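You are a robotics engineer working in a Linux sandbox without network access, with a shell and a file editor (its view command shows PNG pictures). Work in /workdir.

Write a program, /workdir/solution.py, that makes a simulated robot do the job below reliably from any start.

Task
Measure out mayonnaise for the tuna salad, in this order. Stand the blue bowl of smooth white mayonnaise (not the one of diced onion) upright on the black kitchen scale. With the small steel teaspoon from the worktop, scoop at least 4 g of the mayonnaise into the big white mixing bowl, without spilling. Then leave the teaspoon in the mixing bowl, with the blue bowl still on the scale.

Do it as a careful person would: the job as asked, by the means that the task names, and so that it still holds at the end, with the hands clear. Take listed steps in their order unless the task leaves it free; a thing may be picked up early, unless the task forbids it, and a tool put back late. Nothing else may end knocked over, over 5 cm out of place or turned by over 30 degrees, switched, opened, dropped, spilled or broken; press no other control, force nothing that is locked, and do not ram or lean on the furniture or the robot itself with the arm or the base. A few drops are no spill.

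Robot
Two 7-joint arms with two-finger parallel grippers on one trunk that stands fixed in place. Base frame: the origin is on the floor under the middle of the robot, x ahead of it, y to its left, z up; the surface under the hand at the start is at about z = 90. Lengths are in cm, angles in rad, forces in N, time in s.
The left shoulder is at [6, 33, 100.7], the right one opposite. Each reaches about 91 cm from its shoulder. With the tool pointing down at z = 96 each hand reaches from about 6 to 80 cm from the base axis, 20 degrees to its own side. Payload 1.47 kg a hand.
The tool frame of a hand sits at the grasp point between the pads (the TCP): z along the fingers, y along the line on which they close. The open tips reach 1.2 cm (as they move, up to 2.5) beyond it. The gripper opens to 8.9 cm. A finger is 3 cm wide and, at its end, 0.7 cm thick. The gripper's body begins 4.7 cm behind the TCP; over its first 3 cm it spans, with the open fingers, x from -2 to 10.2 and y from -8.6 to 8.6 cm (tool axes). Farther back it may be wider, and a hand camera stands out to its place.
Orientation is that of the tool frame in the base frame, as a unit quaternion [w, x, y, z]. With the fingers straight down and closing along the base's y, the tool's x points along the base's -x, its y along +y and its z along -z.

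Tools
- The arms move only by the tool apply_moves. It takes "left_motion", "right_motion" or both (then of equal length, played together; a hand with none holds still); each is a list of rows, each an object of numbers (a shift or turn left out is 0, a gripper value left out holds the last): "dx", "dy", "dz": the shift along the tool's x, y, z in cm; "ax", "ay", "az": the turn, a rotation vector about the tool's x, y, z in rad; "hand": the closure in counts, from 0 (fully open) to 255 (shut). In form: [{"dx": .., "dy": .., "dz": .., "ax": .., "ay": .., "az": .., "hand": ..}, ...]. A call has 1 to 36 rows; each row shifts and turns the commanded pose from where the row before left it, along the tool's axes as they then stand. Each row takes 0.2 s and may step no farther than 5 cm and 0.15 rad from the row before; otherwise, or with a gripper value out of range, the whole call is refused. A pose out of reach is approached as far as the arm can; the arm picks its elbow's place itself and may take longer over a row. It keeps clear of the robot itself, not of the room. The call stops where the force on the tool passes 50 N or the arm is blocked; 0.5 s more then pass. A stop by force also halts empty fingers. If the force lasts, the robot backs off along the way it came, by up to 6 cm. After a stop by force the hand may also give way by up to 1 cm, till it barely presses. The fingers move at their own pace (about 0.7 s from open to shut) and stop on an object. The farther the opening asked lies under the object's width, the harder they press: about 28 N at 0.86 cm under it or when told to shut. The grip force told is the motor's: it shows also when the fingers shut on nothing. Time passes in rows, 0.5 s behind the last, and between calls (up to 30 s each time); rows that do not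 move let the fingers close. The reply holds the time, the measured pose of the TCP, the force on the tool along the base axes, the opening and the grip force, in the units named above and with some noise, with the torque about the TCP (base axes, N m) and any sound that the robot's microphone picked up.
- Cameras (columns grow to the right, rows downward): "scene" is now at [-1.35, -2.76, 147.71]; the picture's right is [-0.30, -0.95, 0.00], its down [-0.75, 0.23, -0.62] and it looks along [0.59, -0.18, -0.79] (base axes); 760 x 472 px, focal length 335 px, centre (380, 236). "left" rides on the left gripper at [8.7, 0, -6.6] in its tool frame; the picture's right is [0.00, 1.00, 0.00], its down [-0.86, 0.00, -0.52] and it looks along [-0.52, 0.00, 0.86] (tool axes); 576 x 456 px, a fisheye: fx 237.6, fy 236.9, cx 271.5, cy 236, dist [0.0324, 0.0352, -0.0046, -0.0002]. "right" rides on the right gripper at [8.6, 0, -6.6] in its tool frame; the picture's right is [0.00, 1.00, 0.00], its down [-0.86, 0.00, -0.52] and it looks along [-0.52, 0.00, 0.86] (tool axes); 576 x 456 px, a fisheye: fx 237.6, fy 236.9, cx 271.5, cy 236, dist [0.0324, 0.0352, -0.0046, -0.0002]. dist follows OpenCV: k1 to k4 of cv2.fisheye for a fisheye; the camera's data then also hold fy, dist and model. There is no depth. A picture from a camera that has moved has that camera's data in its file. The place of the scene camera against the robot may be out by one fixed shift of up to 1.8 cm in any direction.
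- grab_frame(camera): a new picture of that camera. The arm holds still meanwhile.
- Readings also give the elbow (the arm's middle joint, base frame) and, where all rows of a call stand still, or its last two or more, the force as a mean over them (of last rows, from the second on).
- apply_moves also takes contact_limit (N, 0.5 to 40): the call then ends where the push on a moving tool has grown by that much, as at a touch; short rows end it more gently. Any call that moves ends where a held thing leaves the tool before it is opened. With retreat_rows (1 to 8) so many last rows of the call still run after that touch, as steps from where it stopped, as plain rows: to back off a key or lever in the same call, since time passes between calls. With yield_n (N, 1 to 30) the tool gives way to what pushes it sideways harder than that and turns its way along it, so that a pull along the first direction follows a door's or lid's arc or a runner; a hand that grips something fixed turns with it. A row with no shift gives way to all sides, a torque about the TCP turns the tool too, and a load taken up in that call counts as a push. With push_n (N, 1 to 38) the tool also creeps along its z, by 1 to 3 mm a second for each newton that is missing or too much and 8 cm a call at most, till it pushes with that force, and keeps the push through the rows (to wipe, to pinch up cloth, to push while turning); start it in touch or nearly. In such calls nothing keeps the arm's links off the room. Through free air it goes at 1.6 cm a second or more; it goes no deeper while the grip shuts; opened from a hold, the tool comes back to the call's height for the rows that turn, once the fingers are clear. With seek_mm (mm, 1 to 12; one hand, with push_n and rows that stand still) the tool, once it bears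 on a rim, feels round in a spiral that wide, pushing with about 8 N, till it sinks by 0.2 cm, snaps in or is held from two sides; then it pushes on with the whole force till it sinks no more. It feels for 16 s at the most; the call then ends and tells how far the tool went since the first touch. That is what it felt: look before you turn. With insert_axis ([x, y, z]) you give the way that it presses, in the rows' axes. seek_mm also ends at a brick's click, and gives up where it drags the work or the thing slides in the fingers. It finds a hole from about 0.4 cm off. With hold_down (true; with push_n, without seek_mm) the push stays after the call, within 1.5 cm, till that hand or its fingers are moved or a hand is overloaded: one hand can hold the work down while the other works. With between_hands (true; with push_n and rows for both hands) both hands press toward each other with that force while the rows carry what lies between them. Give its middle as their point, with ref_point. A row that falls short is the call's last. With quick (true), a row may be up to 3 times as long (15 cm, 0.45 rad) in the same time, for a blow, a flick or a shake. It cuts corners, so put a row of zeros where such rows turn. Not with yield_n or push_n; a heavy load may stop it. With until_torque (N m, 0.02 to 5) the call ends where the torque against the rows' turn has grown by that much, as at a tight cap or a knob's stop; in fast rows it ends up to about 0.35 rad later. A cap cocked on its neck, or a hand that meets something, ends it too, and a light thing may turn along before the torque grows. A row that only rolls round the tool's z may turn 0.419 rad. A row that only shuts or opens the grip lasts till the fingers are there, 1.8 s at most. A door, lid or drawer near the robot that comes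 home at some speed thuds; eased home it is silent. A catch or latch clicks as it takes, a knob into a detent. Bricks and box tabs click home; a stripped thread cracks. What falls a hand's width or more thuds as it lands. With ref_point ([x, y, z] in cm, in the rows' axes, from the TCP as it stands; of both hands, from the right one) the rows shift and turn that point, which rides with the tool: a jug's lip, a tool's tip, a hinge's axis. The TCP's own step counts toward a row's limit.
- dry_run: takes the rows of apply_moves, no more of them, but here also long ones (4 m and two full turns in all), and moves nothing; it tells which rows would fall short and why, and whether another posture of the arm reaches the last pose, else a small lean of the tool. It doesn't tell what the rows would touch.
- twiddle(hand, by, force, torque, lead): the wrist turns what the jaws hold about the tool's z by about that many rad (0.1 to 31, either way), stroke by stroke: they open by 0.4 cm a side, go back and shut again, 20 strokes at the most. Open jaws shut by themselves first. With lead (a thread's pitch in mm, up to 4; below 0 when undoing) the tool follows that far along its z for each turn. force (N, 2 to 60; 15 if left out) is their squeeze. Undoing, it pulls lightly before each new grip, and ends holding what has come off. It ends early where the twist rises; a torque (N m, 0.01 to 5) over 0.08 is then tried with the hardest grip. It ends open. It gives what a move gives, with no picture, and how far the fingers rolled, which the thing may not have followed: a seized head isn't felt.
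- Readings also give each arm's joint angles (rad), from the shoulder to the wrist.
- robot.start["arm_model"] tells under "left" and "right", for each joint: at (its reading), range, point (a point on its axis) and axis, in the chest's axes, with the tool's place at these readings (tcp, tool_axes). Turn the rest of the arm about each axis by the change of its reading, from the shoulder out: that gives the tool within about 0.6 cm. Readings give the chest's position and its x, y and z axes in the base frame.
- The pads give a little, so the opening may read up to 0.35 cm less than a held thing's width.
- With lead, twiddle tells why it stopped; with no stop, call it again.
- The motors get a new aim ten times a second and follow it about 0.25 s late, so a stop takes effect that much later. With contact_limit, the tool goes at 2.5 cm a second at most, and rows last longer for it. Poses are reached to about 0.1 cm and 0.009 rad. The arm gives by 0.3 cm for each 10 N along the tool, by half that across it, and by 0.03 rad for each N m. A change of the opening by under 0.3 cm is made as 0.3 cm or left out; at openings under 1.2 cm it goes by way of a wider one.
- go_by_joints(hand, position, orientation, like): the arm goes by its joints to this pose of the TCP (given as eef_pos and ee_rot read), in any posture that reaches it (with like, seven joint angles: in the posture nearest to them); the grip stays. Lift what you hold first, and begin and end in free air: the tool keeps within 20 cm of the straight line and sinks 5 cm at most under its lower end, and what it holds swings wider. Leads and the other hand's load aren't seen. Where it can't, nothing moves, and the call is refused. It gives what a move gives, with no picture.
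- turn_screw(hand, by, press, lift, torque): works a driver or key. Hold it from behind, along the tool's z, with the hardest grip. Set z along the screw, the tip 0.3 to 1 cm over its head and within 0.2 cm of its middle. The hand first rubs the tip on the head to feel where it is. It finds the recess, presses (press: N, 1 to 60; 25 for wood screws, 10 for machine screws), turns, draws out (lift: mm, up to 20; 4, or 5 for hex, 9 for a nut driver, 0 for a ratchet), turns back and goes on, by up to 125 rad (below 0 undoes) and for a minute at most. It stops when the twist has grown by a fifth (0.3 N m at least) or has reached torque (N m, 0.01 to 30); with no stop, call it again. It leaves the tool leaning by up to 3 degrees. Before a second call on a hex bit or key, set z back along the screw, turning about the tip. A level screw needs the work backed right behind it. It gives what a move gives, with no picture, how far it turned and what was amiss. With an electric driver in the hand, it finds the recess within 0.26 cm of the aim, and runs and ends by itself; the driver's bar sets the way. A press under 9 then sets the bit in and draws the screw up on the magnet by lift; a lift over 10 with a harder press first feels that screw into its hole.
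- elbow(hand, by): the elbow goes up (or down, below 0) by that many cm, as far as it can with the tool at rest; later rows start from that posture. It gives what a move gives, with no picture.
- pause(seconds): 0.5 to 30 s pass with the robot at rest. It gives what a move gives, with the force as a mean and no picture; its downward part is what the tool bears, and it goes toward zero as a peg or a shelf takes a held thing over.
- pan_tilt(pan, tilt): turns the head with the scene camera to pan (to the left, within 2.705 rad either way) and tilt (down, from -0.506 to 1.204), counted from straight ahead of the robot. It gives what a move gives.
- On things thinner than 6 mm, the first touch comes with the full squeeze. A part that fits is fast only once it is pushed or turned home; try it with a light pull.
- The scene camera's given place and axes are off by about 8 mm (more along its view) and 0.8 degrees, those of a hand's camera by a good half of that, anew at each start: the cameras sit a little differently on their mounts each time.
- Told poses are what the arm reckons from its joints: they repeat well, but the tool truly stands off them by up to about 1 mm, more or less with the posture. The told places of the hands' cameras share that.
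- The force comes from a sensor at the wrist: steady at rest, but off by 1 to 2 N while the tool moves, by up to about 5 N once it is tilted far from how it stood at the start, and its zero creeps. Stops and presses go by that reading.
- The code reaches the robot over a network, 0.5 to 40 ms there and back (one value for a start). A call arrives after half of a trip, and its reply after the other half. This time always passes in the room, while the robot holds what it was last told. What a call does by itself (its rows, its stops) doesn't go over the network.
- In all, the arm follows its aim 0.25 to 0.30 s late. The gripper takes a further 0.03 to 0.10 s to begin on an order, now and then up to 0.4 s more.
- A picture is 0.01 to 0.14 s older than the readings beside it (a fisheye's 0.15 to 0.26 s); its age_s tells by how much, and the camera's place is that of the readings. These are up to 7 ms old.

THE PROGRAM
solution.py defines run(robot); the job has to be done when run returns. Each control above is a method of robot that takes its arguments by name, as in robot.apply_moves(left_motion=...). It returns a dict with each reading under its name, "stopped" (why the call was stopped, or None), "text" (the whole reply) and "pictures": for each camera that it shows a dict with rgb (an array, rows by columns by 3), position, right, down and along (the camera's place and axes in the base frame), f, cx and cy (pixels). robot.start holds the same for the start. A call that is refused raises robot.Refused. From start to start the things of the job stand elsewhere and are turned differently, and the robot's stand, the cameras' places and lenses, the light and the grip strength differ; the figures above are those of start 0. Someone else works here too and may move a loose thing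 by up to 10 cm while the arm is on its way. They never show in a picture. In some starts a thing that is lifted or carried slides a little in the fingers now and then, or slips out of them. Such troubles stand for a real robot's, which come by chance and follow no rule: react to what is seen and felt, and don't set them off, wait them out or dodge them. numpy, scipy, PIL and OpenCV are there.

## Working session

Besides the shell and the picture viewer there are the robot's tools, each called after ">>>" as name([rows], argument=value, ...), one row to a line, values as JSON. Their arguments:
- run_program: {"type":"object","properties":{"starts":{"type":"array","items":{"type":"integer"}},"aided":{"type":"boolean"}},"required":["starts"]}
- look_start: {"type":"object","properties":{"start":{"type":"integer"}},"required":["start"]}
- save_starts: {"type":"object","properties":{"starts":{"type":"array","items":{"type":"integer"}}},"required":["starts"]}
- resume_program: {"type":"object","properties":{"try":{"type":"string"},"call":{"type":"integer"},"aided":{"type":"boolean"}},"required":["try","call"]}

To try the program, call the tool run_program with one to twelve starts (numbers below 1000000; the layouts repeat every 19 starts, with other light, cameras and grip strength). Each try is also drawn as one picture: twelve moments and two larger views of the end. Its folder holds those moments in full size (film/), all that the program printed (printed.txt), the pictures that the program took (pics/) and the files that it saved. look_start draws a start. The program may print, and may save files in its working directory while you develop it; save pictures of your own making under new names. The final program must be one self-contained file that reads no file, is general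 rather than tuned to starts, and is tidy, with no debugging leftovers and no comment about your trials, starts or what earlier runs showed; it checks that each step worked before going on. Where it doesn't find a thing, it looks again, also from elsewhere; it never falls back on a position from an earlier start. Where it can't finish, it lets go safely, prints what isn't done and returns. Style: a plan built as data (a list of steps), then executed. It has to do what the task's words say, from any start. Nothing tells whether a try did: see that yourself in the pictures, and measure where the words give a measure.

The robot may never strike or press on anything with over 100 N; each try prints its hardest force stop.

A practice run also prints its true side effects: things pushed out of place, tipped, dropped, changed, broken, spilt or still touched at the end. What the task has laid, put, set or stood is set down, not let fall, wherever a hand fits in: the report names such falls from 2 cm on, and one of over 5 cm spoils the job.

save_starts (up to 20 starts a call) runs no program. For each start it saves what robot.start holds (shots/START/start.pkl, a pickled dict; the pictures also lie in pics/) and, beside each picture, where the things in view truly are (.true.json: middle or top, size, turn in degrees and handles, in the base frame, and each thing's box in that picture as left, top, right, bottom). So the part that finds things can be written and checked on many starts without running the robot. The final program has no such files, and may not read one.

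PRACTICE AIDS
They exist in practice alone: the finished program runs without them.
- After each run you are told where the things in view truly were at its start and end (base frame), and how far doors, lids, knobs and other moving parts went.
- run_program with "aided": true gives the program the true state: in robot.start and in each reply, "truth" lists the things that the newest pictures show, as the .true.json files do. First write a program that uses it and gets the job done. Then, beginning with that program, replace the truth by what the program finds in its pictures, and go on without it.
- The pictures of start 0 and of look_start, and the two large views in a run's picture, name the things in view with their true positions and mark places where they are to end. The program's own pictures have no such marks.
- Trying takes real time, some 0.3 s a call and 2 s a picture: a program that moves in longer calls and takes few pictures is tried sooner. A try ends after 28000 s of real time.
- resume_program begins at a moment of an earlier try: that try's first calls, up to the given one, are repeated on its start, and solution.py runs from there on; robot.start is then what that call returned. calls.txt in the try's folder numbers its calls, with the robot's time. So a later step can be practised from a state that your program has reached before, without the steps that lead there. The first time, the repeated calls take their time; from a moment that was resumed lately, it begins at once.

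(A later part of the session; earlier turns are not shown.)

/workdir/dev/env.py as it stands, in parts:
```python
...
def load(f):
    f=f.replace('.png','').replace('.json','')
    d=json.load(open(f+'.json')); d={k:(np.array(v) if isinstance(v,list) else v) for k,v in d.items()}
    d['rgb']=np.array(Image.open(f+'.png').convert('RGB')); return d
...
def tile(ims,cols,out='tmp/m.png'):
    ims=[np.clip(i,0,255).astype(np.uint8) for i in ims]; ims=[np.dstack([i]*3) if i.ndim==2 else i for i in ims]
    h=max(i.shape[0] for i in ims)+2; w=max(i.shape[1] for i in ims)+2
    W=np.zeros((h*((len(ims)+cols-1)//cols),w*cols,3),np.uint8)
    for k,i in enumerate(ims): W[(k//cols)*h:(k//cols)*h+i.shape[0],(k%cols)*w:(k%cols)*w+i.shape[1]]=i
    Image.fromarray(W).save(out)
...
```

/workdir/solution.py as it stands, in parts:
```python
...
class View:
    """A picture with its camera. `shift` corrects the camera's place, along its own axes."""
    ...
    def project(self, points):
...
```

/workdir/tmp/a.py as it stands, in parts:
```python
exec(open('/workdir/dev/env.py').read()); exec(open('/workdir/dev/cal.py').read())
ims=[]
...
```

View /workdir/tmp/m.png

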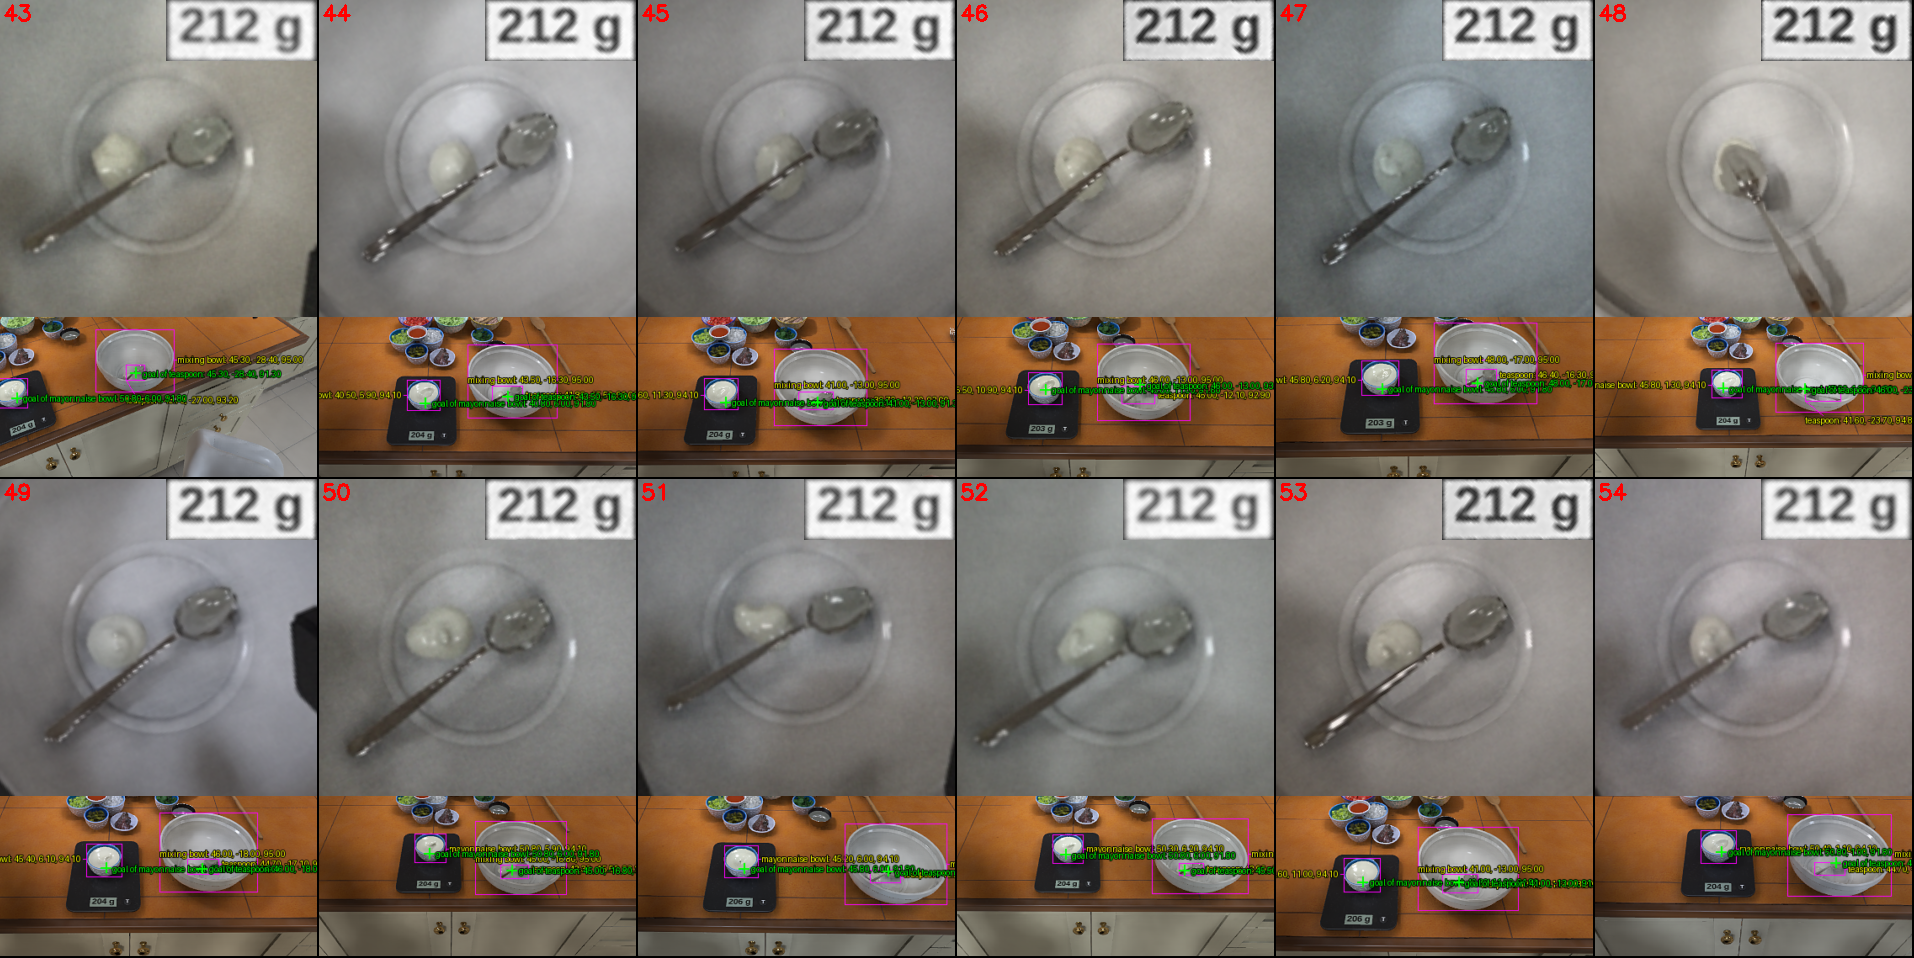

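```bash
cd /workdir && for d in runs/039_*; do echo "== $d"; cat $d/printed.txt; done; ls runs/039_* | head -30
```

```text
== runs/039_start43
While trying to stand the blue bowl on the scale: the blue bowl slipped out of the fingers.
While trying to scoop at least 4 g of mayonnaise into the mixing bowl: the teaspoon slipped out of the fingers.
While trying to scoop at least 4 g of mayonnaise into the mixing bowl: the teaspoon has to be picked up again.
Done: the scale lost 8 g; the mixing bowl holds about 8 g.
== runs/039_start44
While trying to pick up the teaspoon: the teaspoon is no longer where it was.
Done: the scale lost 8 g; the mixing bowl holds about 8 g.
== runs/039_start45
While trying to scoop at least 4 g of mayonnaise into the mixing bowl: the teaspoon slipped out of the fingers.
While trying to scoop at least 4 g of mayonnaise into the mixing bowl: the teaspoon has to be picked up again.
While trying to pick up the teaspoon: the fingers missed the teaspoon.
While trying to pick up the teaspoon: the teaspoon slipped out of the fingers.
While trying to pick up the teaspoon: the teaspoon slipped out of the fingers.
While trying to leave the teaspoon in the mixing bowl: the teaspoon slipped out of the fingers.
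Done: the scale lost 8 g; the mixing bowl holds about 8 g.
== runs/039_start46
Done: the scale lost 9 g; the mixing bowl holds about 9 g.
== runs/039_start47
While trying to stand the blue bowl on the scale: the blue bowl slipped out of the fingers.
Done: the scale lost 9 g; the mixing bowl holds about 9 g.
== runs/039_start48
While trying to scoop at least 4 g of mayonnaise into the mixing bowl: the teaspoon slipped out of the fingers.
While trying to scoop at least 4 g of mayonnaise into the mixing bowl: the teaspoon has to be picked up again.
While trying to scoop at least 4 g of mayonnaise into the mixing bowl: the teaspoon slipped out of the fingers.
Done: the scale lost 8 g; the mixing bowl holds about 8 g.
== runs/039_start49
Done: the scale lost 8 g; the mixing bowl holds about 8 g.
== runs/039_start50
While trying to pick up the teaspoon: the teaspoon is no longer where it was.
Done: the scale lost 8 g; the mixing bowl holds about 8 g.
== runs/039_start51
While trying to pick up the teaspoon: the teaspoon is no longer where it was.
Done: the scale lost 6 g; the mixing bowl holds about 6 g.
== runs/039_start52
Done: the scale lost 8 g; the mixing bowl holds about 8 g.
== runs/039_start53
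While trying to pick up the teaspoon: the teaspoon slipped out of the fingers.
Done: the scale lost 6 g; the mixing bowl holds about 6 g.
== runs/039_start54
Done: the scale lost 8 g; the mixing bowl holds about 8 g.
runs/039_start43:
calls.txt
film
film.png
pics
printed.txt
solution.py

runs/039_start44:
calls.txt
film
film.png
pics
printed.txt
solution.py

runs/039_start45:
calls.txt
film
film.png
pics
printed.txt
solution.py

runs/039_start46:
calls.txt
film
film.png
pics
printed.txt
```

```bash
cd /workdir && cat runs/039_start48/calls.txt | cut -c1-220 | tail -40; ls runs/039_start48/pics | grep png | tail -20; cat dev/env.py
```

```text
314 400.1 s grab_frame
315 407.5 s apply_moves
316 409.1 s apply_moves
317 410.1 s pause
318 410.1 s grab_frame
319 413.3 s apply_moves
320 414.3 s pause
321 414.3 s grab_frame
322 414.5 s dry_run
323 418.7 s apply_moves
324 420.0 s apply_moves
325 421.4 s apply_moves
326 424.5 s go_by_joints
327 426.0 s apply_moves
328 428.5 s apply_moves
329 429.5 s pause
330 429.5 s grab_frame
331 430.9 s apply_moves
332 431.9 s pause
333 431.9 s grab_frame
334 433.6 s apply_moves
335 434.6 s pause
336 434.6 s grab_frame
337 438.7 s apply_moves
338 439.8 s apply_moves
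339 440.8 s pause
340 440.8 s grab_frame
341 442.2 s apply_moves
342 443.2 s pause
343 443.2 s grab_frame
344 444.7 s apply_moves
345 445.7 s pause
346 445.7 s grab_frame
347 450.2 s apply_moves
348 451.5 s go_by_joints
349 454.6 s apply_moves
350 455.6 s pause
351 455.6 s grab_frame
352 457.2 s apply_moves
353 459.5 s go_by_joints
307_left.png
313_left.png
316_left.png
328_left.png
331_left.png
334_left.png
338_left.png
341_left.png
346_left.png
349_left.png
352_left.png
356_left.png
360_left.png
369_right.png
372_right.png
375_right.png
380_right.png
383_right.png
386_right.png
391_left.png
import glob,pickle,json,time,sys,os
DEBUG={}
for f in sorted(glob.glob('/workdir/src/*.py')): exec(compile(open(f).read(),f,'exec'))
from PIL import Image
def load(f):
    f=f.replace('.png','').replace('.json','')
    d=json.load(open(f+'.json')); d={k:(np.array(v) if isinstance(v,list) else v) for k,v in d.items()}
    d['rgb']=np.array(Image.open(f+'.png').convert('RGB')); return d
def dbg(): 
    s=' '.join(f'{k}={float(v):.3f}' for k,v in DEBUG.items() if np.ndim(v)==0); DEBUG.clear(); return s
def shift_of(start,h):
    s=pickle.load(open(f'/workdir/shots/{start}/start.pkl','rb'))
    q=s[h+'_ee_rot']; R=Rotation.from_quat([*q[1:],q[0]]).as_matrix()
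    return camera_shift(s['pictures'][h],np.array(s[h+'_eef_pos']),R,s[h+'_gripper_width'])[0]
def truths(d):
    T={}
    for c in ('scene','left','right'):
        for o in json.load(open(f'{d}/pics/000_{c}.true.json'))['things']: T[o['name']]=o
    return T
def loadv(f):
    d=pickle.load(open(f,'rb')); v=View.__new__(View); v.__dict__.update(d)
    v.rgb=v.rgb.astype(np.float32); v.seen=v.seen.astype(np.float32); v.grey=v.rgb.mean(axis=2); v.warmth=(v.rgb[...,0]-v.rgb[...,2])/(3*v.grey+20); return v
def log(*a): print(*[np.round(v,2).tolist() if isinstance(v,(np.ndarray,float)) else v for v in a])
def keep(*a): pass
def tile(ims,cols,out='tmp/m.png'):
    ims=[np.clip(i,0,255).astype(np.uint8) for i in ims]; ims=[np.dstack([i]*3) if i.ndim==2 else i for i in ims]
    h=max(i.shape[0] for i in ims)+2; w=max(i.shape[1] for i in ims)+2
    W=np.zeros((h*((len(ims)+cols-1)//cols),w*cols,3),np.uint8)
    for k,i in enumerate(ims): W[(k//cols)*h:(k//cols)*h+i.shape[0],(k%cols)*w:(k%cols)*w+i.shape[1]]=i
    Image.fromarray(W).save(out)
def remask(v):
    v.seen[:]=1; rows, columns = np.indices(v.grey.shape)
    v.seen[np.hypot(columns - v.centre[0], rows - v.centre[1]) > 1.17 * v.focal[0]] = 0
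    for part in finger_parts(v.opening)+linkage_parts(v.opening): v.hide(v.tcp+part@v.tool.T)
    v.seen[int(v.project(v.tcp + v.tool @ PALM_EDGE)[1]):] = 0
    return v
class FakeRobot:
    class Refused(Exception): pass
    def __init__(s,start): s.start=pickle.load(open(f'/workdir/shots/{start}/start.pkl','rb'))
def fake_arm(side,start=11):
    r=FakeRobot(start); return Arm(r,side,dict(r.start),{})
```

View /workdir/runs/039_start48/film.png

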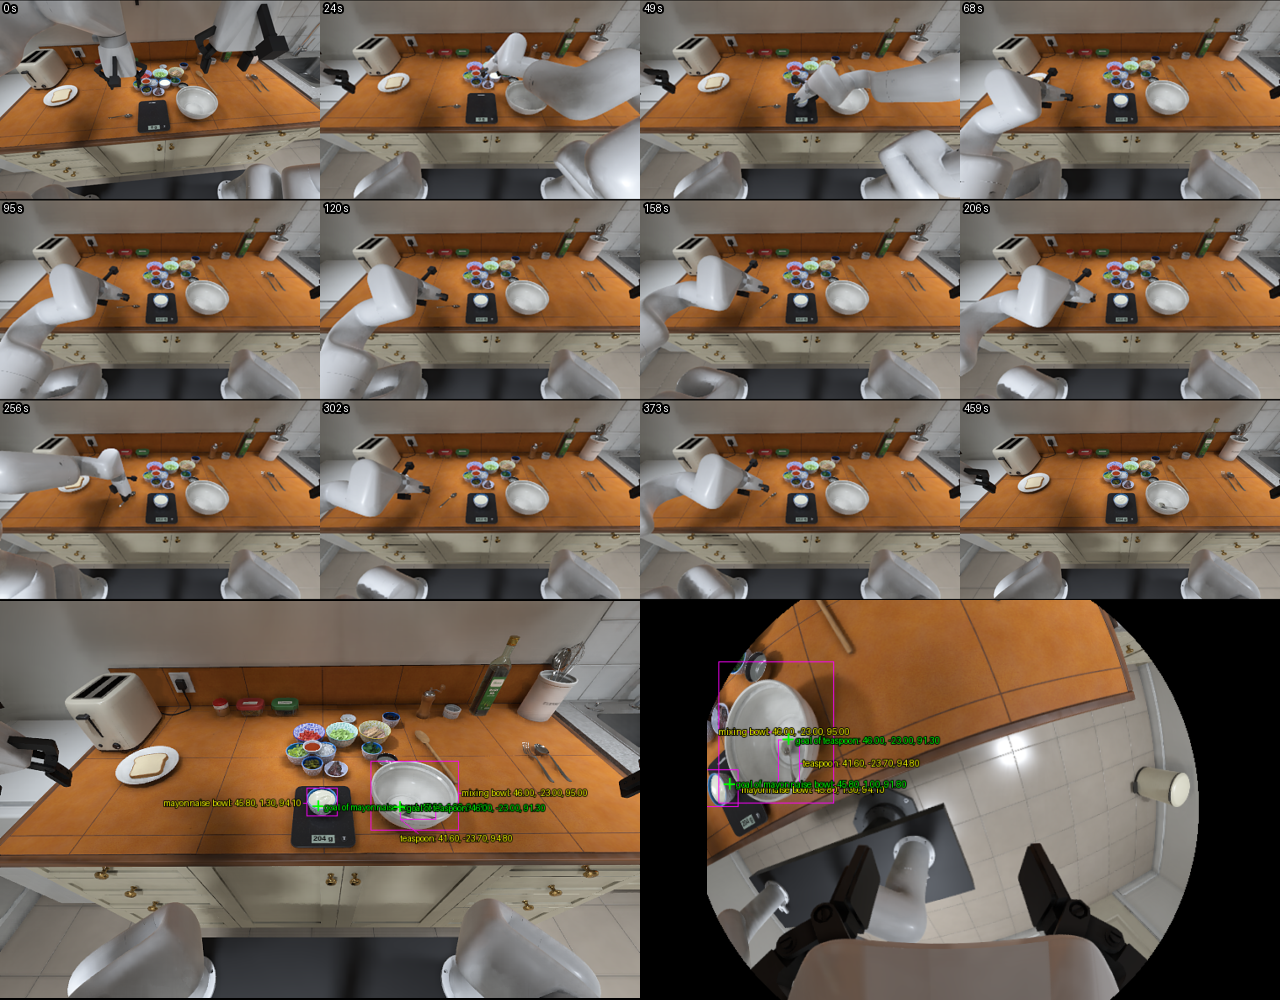

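```bash
cd /workdir && cat > tmp/z48.py <<'EOF'
exec(open('/workdir/dev/env.py').read())
d='runs/039_start48'
ims=[]
for n in ['346_left','349_left','352_left','356_left','360_left','369_right','372_right','375_right','380_right','383_right','386_right','391_left']:
    v=View(load(f'{d}/pics/{n}'))
    c=v.project(np.array([45.,-23.,92.]))
    x,y=int(c[0]),int(c[1])
    im=np.pad(v.rgb,((200,200),(200,200),(0,0)))
    x=min(max(x,0),575);y=min(max(y,0),455)
    crop=im[y+200-60:y+200+60,x+200-60:x+200+60]
    crop=cv2.resize(crop.clip(0,255).astype(np.uint8),None,fx=3.5,fy=3.5,interpolation=cv2.INTER_CUBIC)
    cv2.putText(crop,n,(3,20),0,0.7,(255,0,0),2); ims.append(crop)
tile(ims,4,'tmp/z48.png')
EOF
python3 tmp/z48.py; grep -n "def \|^class \|^PLAN\|^[A-Z_]* = " solution.py | sed -n 1,400p | tail -110
```

```text
705:def clearance(points, thing):
710:class Arm:
713:    def __init__(self, robot, side, readings, things):
726:    def tcp(self):
730:    def tool(self):
734:    def opening(self):
738:    def pose(self):
741:    def outward(self, point):
745:    def forward(self, angles):
755:    def posture(self, tcp, tool):
771:    def reaches(self, tcp, tool):
774:    def call(self, control, **arguments):
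787:    def rows(self, poses, speed, turn_rate):
801:    def would_reach(self, poses):
806:    def play(self, rows, **options):
813:    def move(self, *poses, speed=20.0, turn_rate=40.0):
819:    def feel(self, *poses, limit, speed=2.5, turn_rate=20.0):
823:    def grip(self, width):
826:    def take(self, name, widths):
834:    def release(self, width):
839:    def wait(self, seconds):
842:    def within_reach(self, tcp, tool):
848:    def rise(self, height=TRAVEL_HEIGHT):
852:    def travel(self, tcp, tool):
861:    def park(self):
870:    def picture(self):
874:    def look(self):
886:    def look_down_on(self, point, height=26.0):
893:    def look_from_both_sides(self, point):
896:    def calibrate(self):
906:MIXING_PROFILE = (4.6, 6.8, 8.3, 9.3, 10.0), (MIXING_FLOOR, 2.6, 4.2, 6.6, MIXING_HEIGHT)
909:class Kitchen:
912:    def __init__(self, robot):
922:    def grams_taken(self):
925:    def choose_spoon_arm(self):
935:    def on_scale(self, points, margin=0.0):
941:    def ground(self, points, margin=0.0):
945:    def surface(self, points, margin):
953:    def spot(self, name, view, near, half, heading=None):
971:    def spot_again(self, name, view):
976:    def weigh(self, view):
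984:    def overview(self, pan=0.0):
988:    def guesses(self, name):
1001:    def locate(self, name, height=26.0):
1014:    def buried(self, spoon):
1017:    def spoon_in(self, views, near):
1035:    def locate_spoon(self):
1050:def survey(kitchen):
1065:def all_found(kitchen):
1071:BOWL_LEAN = 30.0
1072:BOWL_LIFT = SCALE_HEIGHT + 0.7
1075:def way_out(heading):
1080:def bowl_grasp(bowl, heading):
1085:def best_bowl_heading(arm, bowl, others):
1087:    def crowding(heading):
1100:def carrying_way(bowl, grasp, start, goal, others):
1107:    def laid_out(corner):
1124:def bowl_still_there(kitchen, tolerance):
1132:def grip_bowl(kitchen):
1155:def carry_bowl_over_pan(kitchen, heading, others):
1172:def set_bowl_down(arm):
1178:def pan_middle(kitchen):
1182:def bowl_seen_on_pan(kitchen, view):
1191:def bowl_stands_on_scale(kitchen):
1196:def stand_bowl_on_scale(kitchen):
1207:STEADY_ROLL = 9.0  # a handle that is pinched more aslant than this rolls over between the pads
1210:class Surroundings:
1213:    def __init__(self, kitchen, views):
1229:    def admit(self, tcp, tool):
1239:    def free_spot(self, near, shoulder):
1247:class Pinch:
1253:    def plan(self, kitchen):
1264:    def possible(self, kitchen, surroundings):
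1269:def spoon_still_there(kitchen):
1277:def hover_over_spoon(kitchen, pinch):
1284:def pinch_spoon(kitchen, pinch):
1293:def clear_height(kitchen, tcp, tool):
1300:def carry_spoon(kitchen, head_place, heading):
1312:def lay_spoon_down(arm, height):
1318:def lay_spoon_below(kitchen):
1325:def room_to_turn(kitchen, views):
1338:def steep_pinch(kitchen, surroundings):
1349:def turn_spoon(kitchen, surroundings, spot):
1366:def rolling_poses(kitchen):
1379:def roll_spoon_over(kitchen):
1399:def pick_up_spoon(kitchen):
1420:def spoon_in_hand(kitchen):
1428:GRAMS_WANTED = 4
1429:GRAMS_SPARE = 2  # for the display's rounding and the film that stays on the spoon
1430:DOLLOP_PER_GRAM = 1.0  # square cm of the mixing bowl that a gram covers when heaped; spread thin, 2.5 times that
1431:SHAKES = (6.0, 9.0, 10.0)  # strokes in cm, gentlest first: hard ones work the spoon loose
1432:CARRY_HEIGHT = WORKTOP + MIXING_HEIGHT + 2.5
1433:SWIVEL = -21.0  # off the arm's line, which keeps the wrist away from its stop and its straight posture
1435:SCOOP_STROKE = ((-1.4, 3.0, 55), (-1.4, 0.5, 55), (-1.3, -1.8, 55), (0.3, -2.2, 30), (0.5, -0.6, 15), (0.4, 1.8, 0))
1438:def scoop_stroke(kitchen):
1445:def look_into_blue_bowl(kitchen):
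1450:def fill_spoon(kitchen):
1468:def carry_spoon_over_mixing_bowl(kitchen):
1484:def tipping_poses(kitchen, mixing):
1499:def measure_dollop(kitchen):
1511:def empty_spoon(kitchen):
1525:def scoop_mayonnaise(kitchen):
1534:def enough_scooped(kitchen):
1541:def leave_spoon(kitchen):
1557:def spoon_lies_in_mixing_bowl(kitchen):
1569:class Step:
1577:PLAN = [
1587:def execute(plan, kitchen):
1606:def clear_hands(kitchen):
1619:def run(robot):
```

View /workdir/tmp/z48.png

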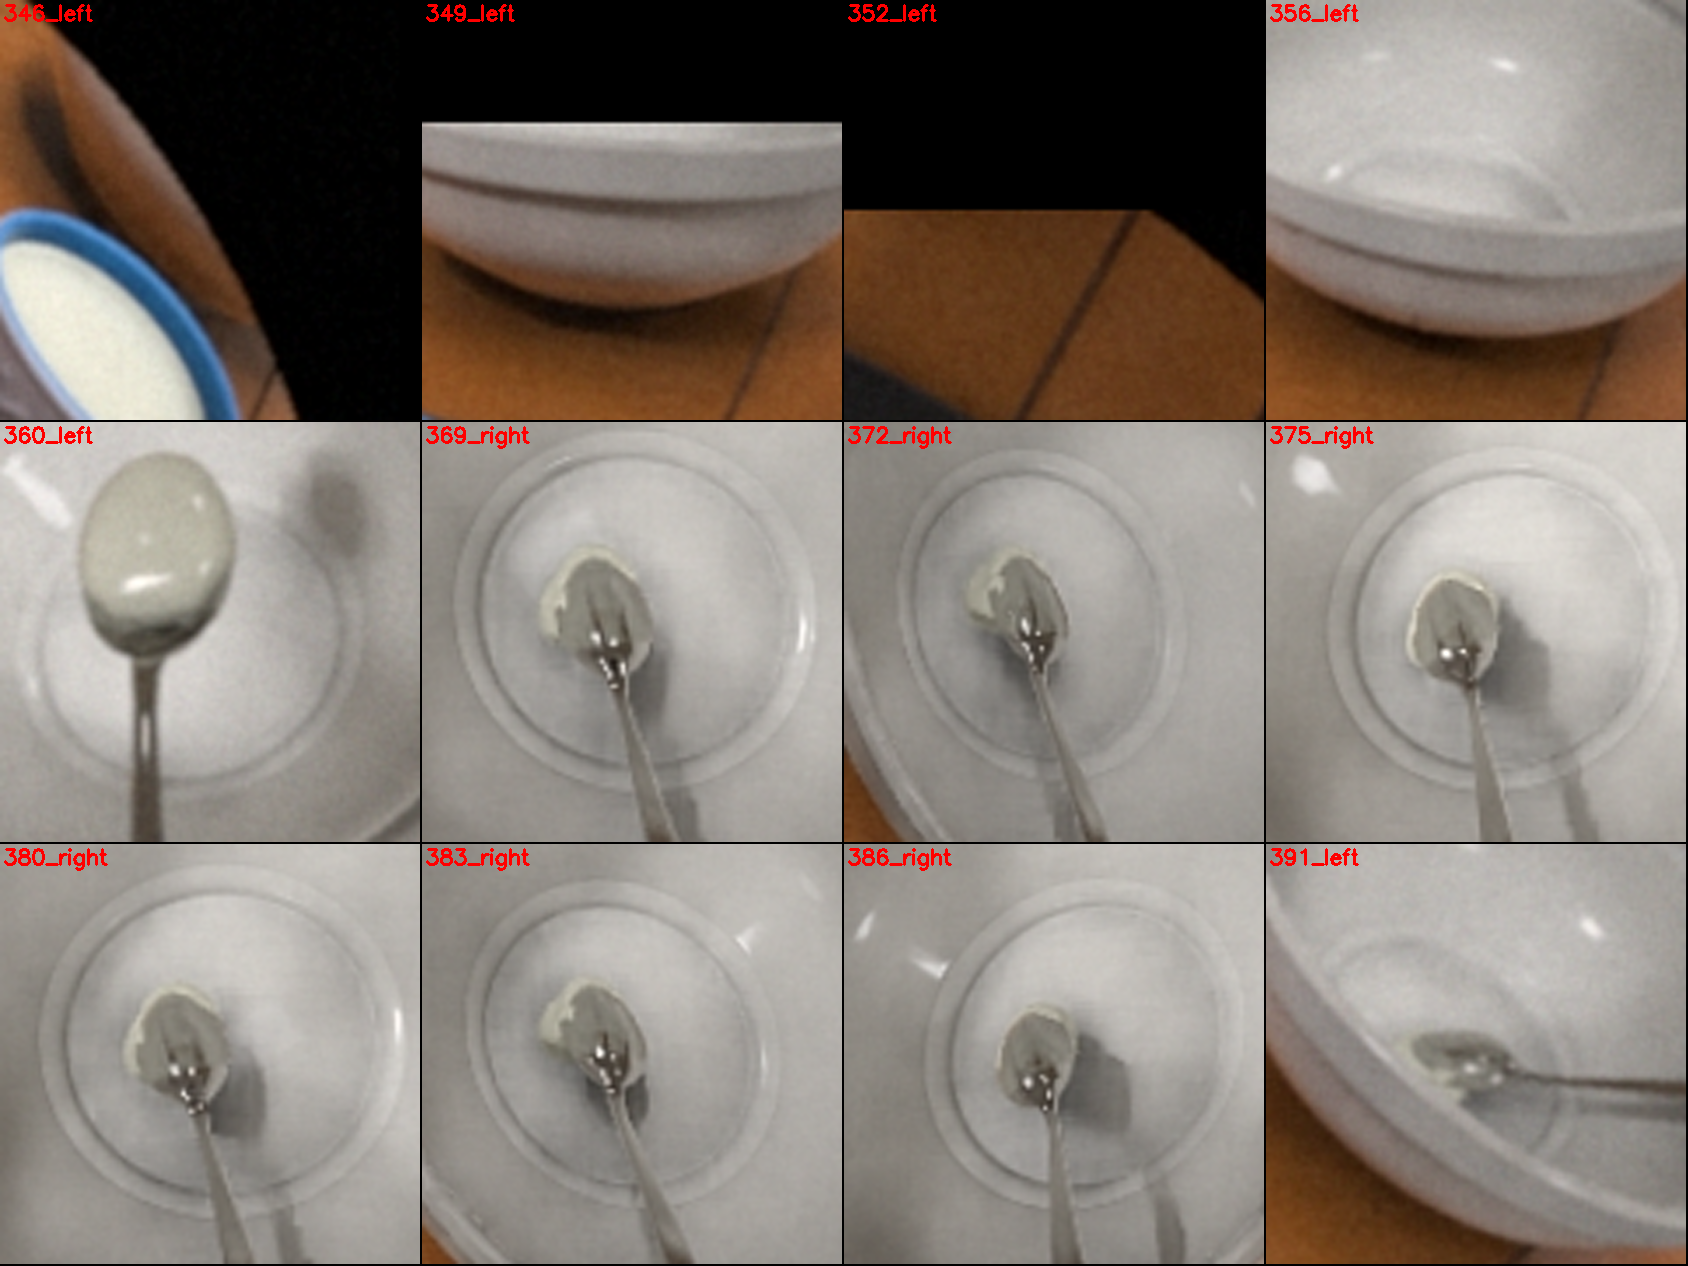

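```bash
cd /workdir && sed -n 1420,1626p solution.py
```

```text
def spoon_in_hand(kitchen):
    if kitchen.spoon_arm.held:
        kitchen.spoon_arm.look()
    return kitchen.spoon_arm.held == SPOON


# ---------------------------------------------------------------------------- scooping

GRAMS_WANTED = 4
GRAMS_SPARE = 2  # for the display's rounding and the film that stays on the spoon
DOLLOP_PER_GRAM = 1.0  # square cm of the mixing bowl that a gram covers when heaped; spread thin, 2.5 times that
SHAKES = (6.0, 9.0, 10.0)  # strokes in cm, gentlest first: hard ones work the spoon loose
CARRY_HEIGHT = WORKTOP + MIXING_HEIGHT + 2.5
SWIVEL = -21.0  # off the arm's line, which keeps the wrist away from its stop and its straight posture
# The spoon's head through the blue bowl: cm forward of its middle, cm over its rim, degrees of dip.
SCOOP_STROKE = ((-1.4, 3.0, 55), (-1.4, 0.5, 55), (-1.3, -1.8, 55), (0.3, -2.2, 30), (0.5, -0.6, 15), (0.4, 1.8, 0))


def scoop_stroke(kitchen):
    arm, bowl = kitchen.spoon_arm, kitchen.things[BLUE_BOWL]
    heading = arm.outward(bowl.place) + SWIVEL
    return [arm.hold.pose(bowl.place + forward * towards(heading) + over * UP, heading, dip)
            for forward, over, dip in SCOOP_STROKE]


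def look_into_blue_bowl(kitchen):
    if not bowl_seen_on_pan(kitchen, kitchen.spoon_arm.look()):
        raise Setback("the blue bowl is no longer on the middle of the scale")


def fill_spoon(kitchen):
    """Draws the spoon through the mayonnaise, lifts it well clear, and reads the scale."""
    arm, bowl = kitchen.spoon_arm, kitchen.things[BLUE_BOWL]
    heading = arm.outward(bowl.place) + SWIVEL
    carry_spoon(kitchen, bowl.place - 7.5 * towards(heading) + 2.5 * UP, heading)
    look_into_blue_bowl(kitchen)
    arm.move(scoop_stroke(kitchen)[0], speed=12.0)
    look_into_blue_bowl(kitchen)
    stroke = scoop_stroke(kitchen)
    kitchen.shakes_left = list(SHAKES)
    if arm.feel(*stroke, limit=4, speed=2.0, turn_rate=17.0):
        arm.move((arm.tcp + 4.5 * UP, arm.tool), stroke[-1], speed=3.0, turn_rate=17.0)
    for swivel in (0, -25, 10):
        carry_spoon(kitchen, at_height(kitchen.things[BLUE_BOWL].place, CARRY_HEIGHT), heading + swivel)
        if kitchen.weigh(arm.look()):
            break


def carry_spoon_over_mixing_bowl(kitchen):
    arm = kitchen.spoon_arm
    for _ in range(3):
        place = kitchen.things[MIXING_BOWL].place
        outward = arm.outward(place)
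        carry_spoon(kitchen, at_height(place - 4 * towards(outward), CARRY_HEIGHT), outward + SWIVEL)
        mixing = kitchen.spot_again(MIXING_BOWL, arm.look())
        if not mixing:
            arm.park()
            kitchen.locate(MIXING_BOWL, 32.0)
            kitchen.bowl_arm.park()
        elif apart(mixing.place, place) < 2.5:
            return mixing
    raise Trouble("the mixing bowl is no longer where it was")


def tipping_poses(kitchen, mixing):
    """From level to just past upright in the mixing bowl, by a half turn of the wrist that the arm can make."""
    arm = kitchen.spoon_arm
    outward = arm.outward(mixing.place)
    dip = arm.hold.lean - np.clip(100 - arm.hold.lean, SPOON_LEAN, FLATTEST_LEAN)
    for short, swivel in product((2.3, 4.0, 5.5), (SWIVEL, SWIVEL / 2)):
        spot = mixing.place - short * towards(outward) + 1.2 * towards(outward + 90)
        poses = [arm.hold.pose(at_height(spot, CARRY_HEIGHT - 6.0 * share), outward + swivel, dip * share, -180 * share)
                 for share in np.linspace(0, 1, 10)]
        poses = [(at_height(tcp, max(tcp[2], clear_height(kitchen, tcp, tool))), tool) for tcp, tool in poses]
        if arm.would_reach(poses):
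            return poses
    raise Trouble("the mixing bowl is out of reach")


def measure_dollop(kitchen):
    """Reckons what lies in the mixing bowl twice: from its size, and from the scale less what clings to the spoon."""
    arm = kitchen.spoon_arm
    view = arm.look()
    kitchen.spot_again(MIXING_BOWL, view)
    clinging = 1.1 * arm.hold.lump_area(view, *arm.pose) ** 1.5
    by_size, by_scale = dollop_area(view, kitchen.things[MIXING_BOWL]) / DOLLOP_PER_GRAM, kitchen.grams_taken - clinging
    kitchen.grams_given = max(min(by_size, by_scale), max(by_size, by_scale) / 2.5)
    if clinging < 1 and by_size > by_scale - GRAMS_SPARE:
        kitchen.shakes_left = []


def empty_spoon(kitchen):
    """Shakes the mayonnaise off the upright spoon and looks at what lies below."""
    arm = kitchen.spoon_arm
    mixing = carry_spoon_over_mixing_bowl(kitchen)
    poses = tipping_poses(kitchen, mixing)
    arm.move(*poses, speed=10.0)
    stroke = kitchen.shakes_left.pop(0)
    up, down = (dict(zip(("dx", "dy", "dz"), map(float, rise * arm.tool[2]))) for rise in (stroke, -stroke))
    arm.play([up, down] * 12 + [{}] * 2, quick=True)
    aside = 6.5 * towards(arm.outward(mixing.place) + SWIVEL - 90)
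    arm.move(*poses[-2::-1], (poses[0][0] + aside, poses[0][1]), speed=10.0)
    measure_dollop(kitchen)


def scoop_mayonnaise(kitchen):
    if not kitchen.spoon_arm.held:
        raise Setback("the teaspoon has to be picked up again")
    kitchen.bowl_arm.park()
    if not kitchen.shakes_left:
        fill_spoon(kitchen)
    empty_spoon(kitchen)


def enough_scooped(kitchen):
    """A spoon that has slipped into the mixing bowl has brought its whole load there."""
    if spoon_lies_in_mixing_bowl(kitchen):
        kitchen.grams_given = max(kitchen.grams_given, kitchen.grams_taken)
    return kitchen.grams_given >= GRAMS_WANTED + GRAMS_SPARE


def leave_spoon(kitchen):
    """Rests the spoon's head on the mixing bowl's bottom, its handle close over the wall, and lets go."""
    arm = kitchen.spoon_arm
    if not arm.held:
        raise Setback("the teaspoon has to be picked up again")
    mixing = carry_spoon_over_mixing_bowl(kitchen)
    heading = arm.outward(mixing.place)
    head_place = at_height(mixing.place + 2.2 * towards(heading - 15), WORKTOP + MIXING_FLOOR + 0.8)
    tcp, tool = arm.hold.pose(head_place, heading, 26.0)
    arm.move((tcp + 6 * UP - 1.5 * towards(heading), tool), (tcp + 2.5 * UP, tool), speed=8.0)
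    arm.look()
    tcp, tool = arm.hold.pose(head_place, heading, 26.0)
    arm.move((tcp + 2 * UP, tool), speed=8.0)
    lay_spoon_down(arm, tcp[2])


def spoon_lies_in_mixing_bowl(kitchen):
    if kitchen.spoon_arm.held:
        return False
    kitchen.choose_spoon_arm()
    spoon, views = kitchen.locate_spoon()
    kitchen.spot_again(MIXING_BOWL, views[0])
    return clearance(spoon.points(SPOON_HEAD), kitchen.things[MIXING_BOWL]) < -3


# ---------------------------------------------------------------------------- the plan

@dataclass
class Step:
    """`action` is repeated, `attempts` times at the most, until `check` finds the goal reached."""
    goal: str
    action: Callable
    check: Callable
    attempts: int


PLAN = [
    Step("find the scale, both bowls and the teaspoon", survey, all_found, 2),
    Step("stand the blue bowl on the scale", stand_bowl_on_scale, bowl_stands_on_scale, 8),
    Step("pick up the teaspoon", pick_up_spoon, spoon_in_hand, 16),
    Step("scoop at least 4 g of mayonnaise into the mixing bowl", scoop_mayonnaise, enough_scooped, 10),
    Step("leave the teaspoon in the mixing bowl", leave_spoon, spoon_lies_in_mixing_bowl, 4),
    Step("have the blue bowl still on the scale", stand_bowl_on_scale, bowl_stands_on_scale, 3),
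]


def execute(plan, kitchen):
    """Works through the plan, from its top again after a setback; returns the steps that are not done."""
    index, attempts = 0, Counter()
    while index < len(plan) and attempts[index] <= plan[index].attempts:
        step, following = plan[index], index
        try:
            if step.check(kitchen):
                index += 1
                continue
            if attempts[index] < step.attempts:
                step.action(kitchen)
        except (Trouble, kitchen.robot.Refused) as trouble:
            print(f"While trying to {step.goal}: {trouble}.")
            following = 0 if isinstance(trouble, Setback) else index
        attempts[index] += 1
        index = following
    return plan[index:]


def clear_hands(kitchen):
    """Sets down whatever is still held and takes both hands aside."""
    for arm in kitchen.arms:
        try:
            if arm.held == BLUE_BOWL:
                set_bowl_down(arm)
            elif arm.held == SPOON:
                lay_spoon_below(kitchen)
            arm.park()
        except Trouble as trouble:
            print(f"While clearing the {arm.side} hand: {trouble}.")


def run(robot):
    kitchen = Kitchen(robot)
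    not_done = execute(PLAN, kitchen)
    clear_hands(kitchen)
    if not_done:
        print("Not done: " + "; ".join(step.goal for step in not_done) + ".")
    else:
        print(f"Done: the scale lost {kitchen.grams_taken} g; the mixing bowl holds about {kitchen.grams_given:.0f} g.")
```

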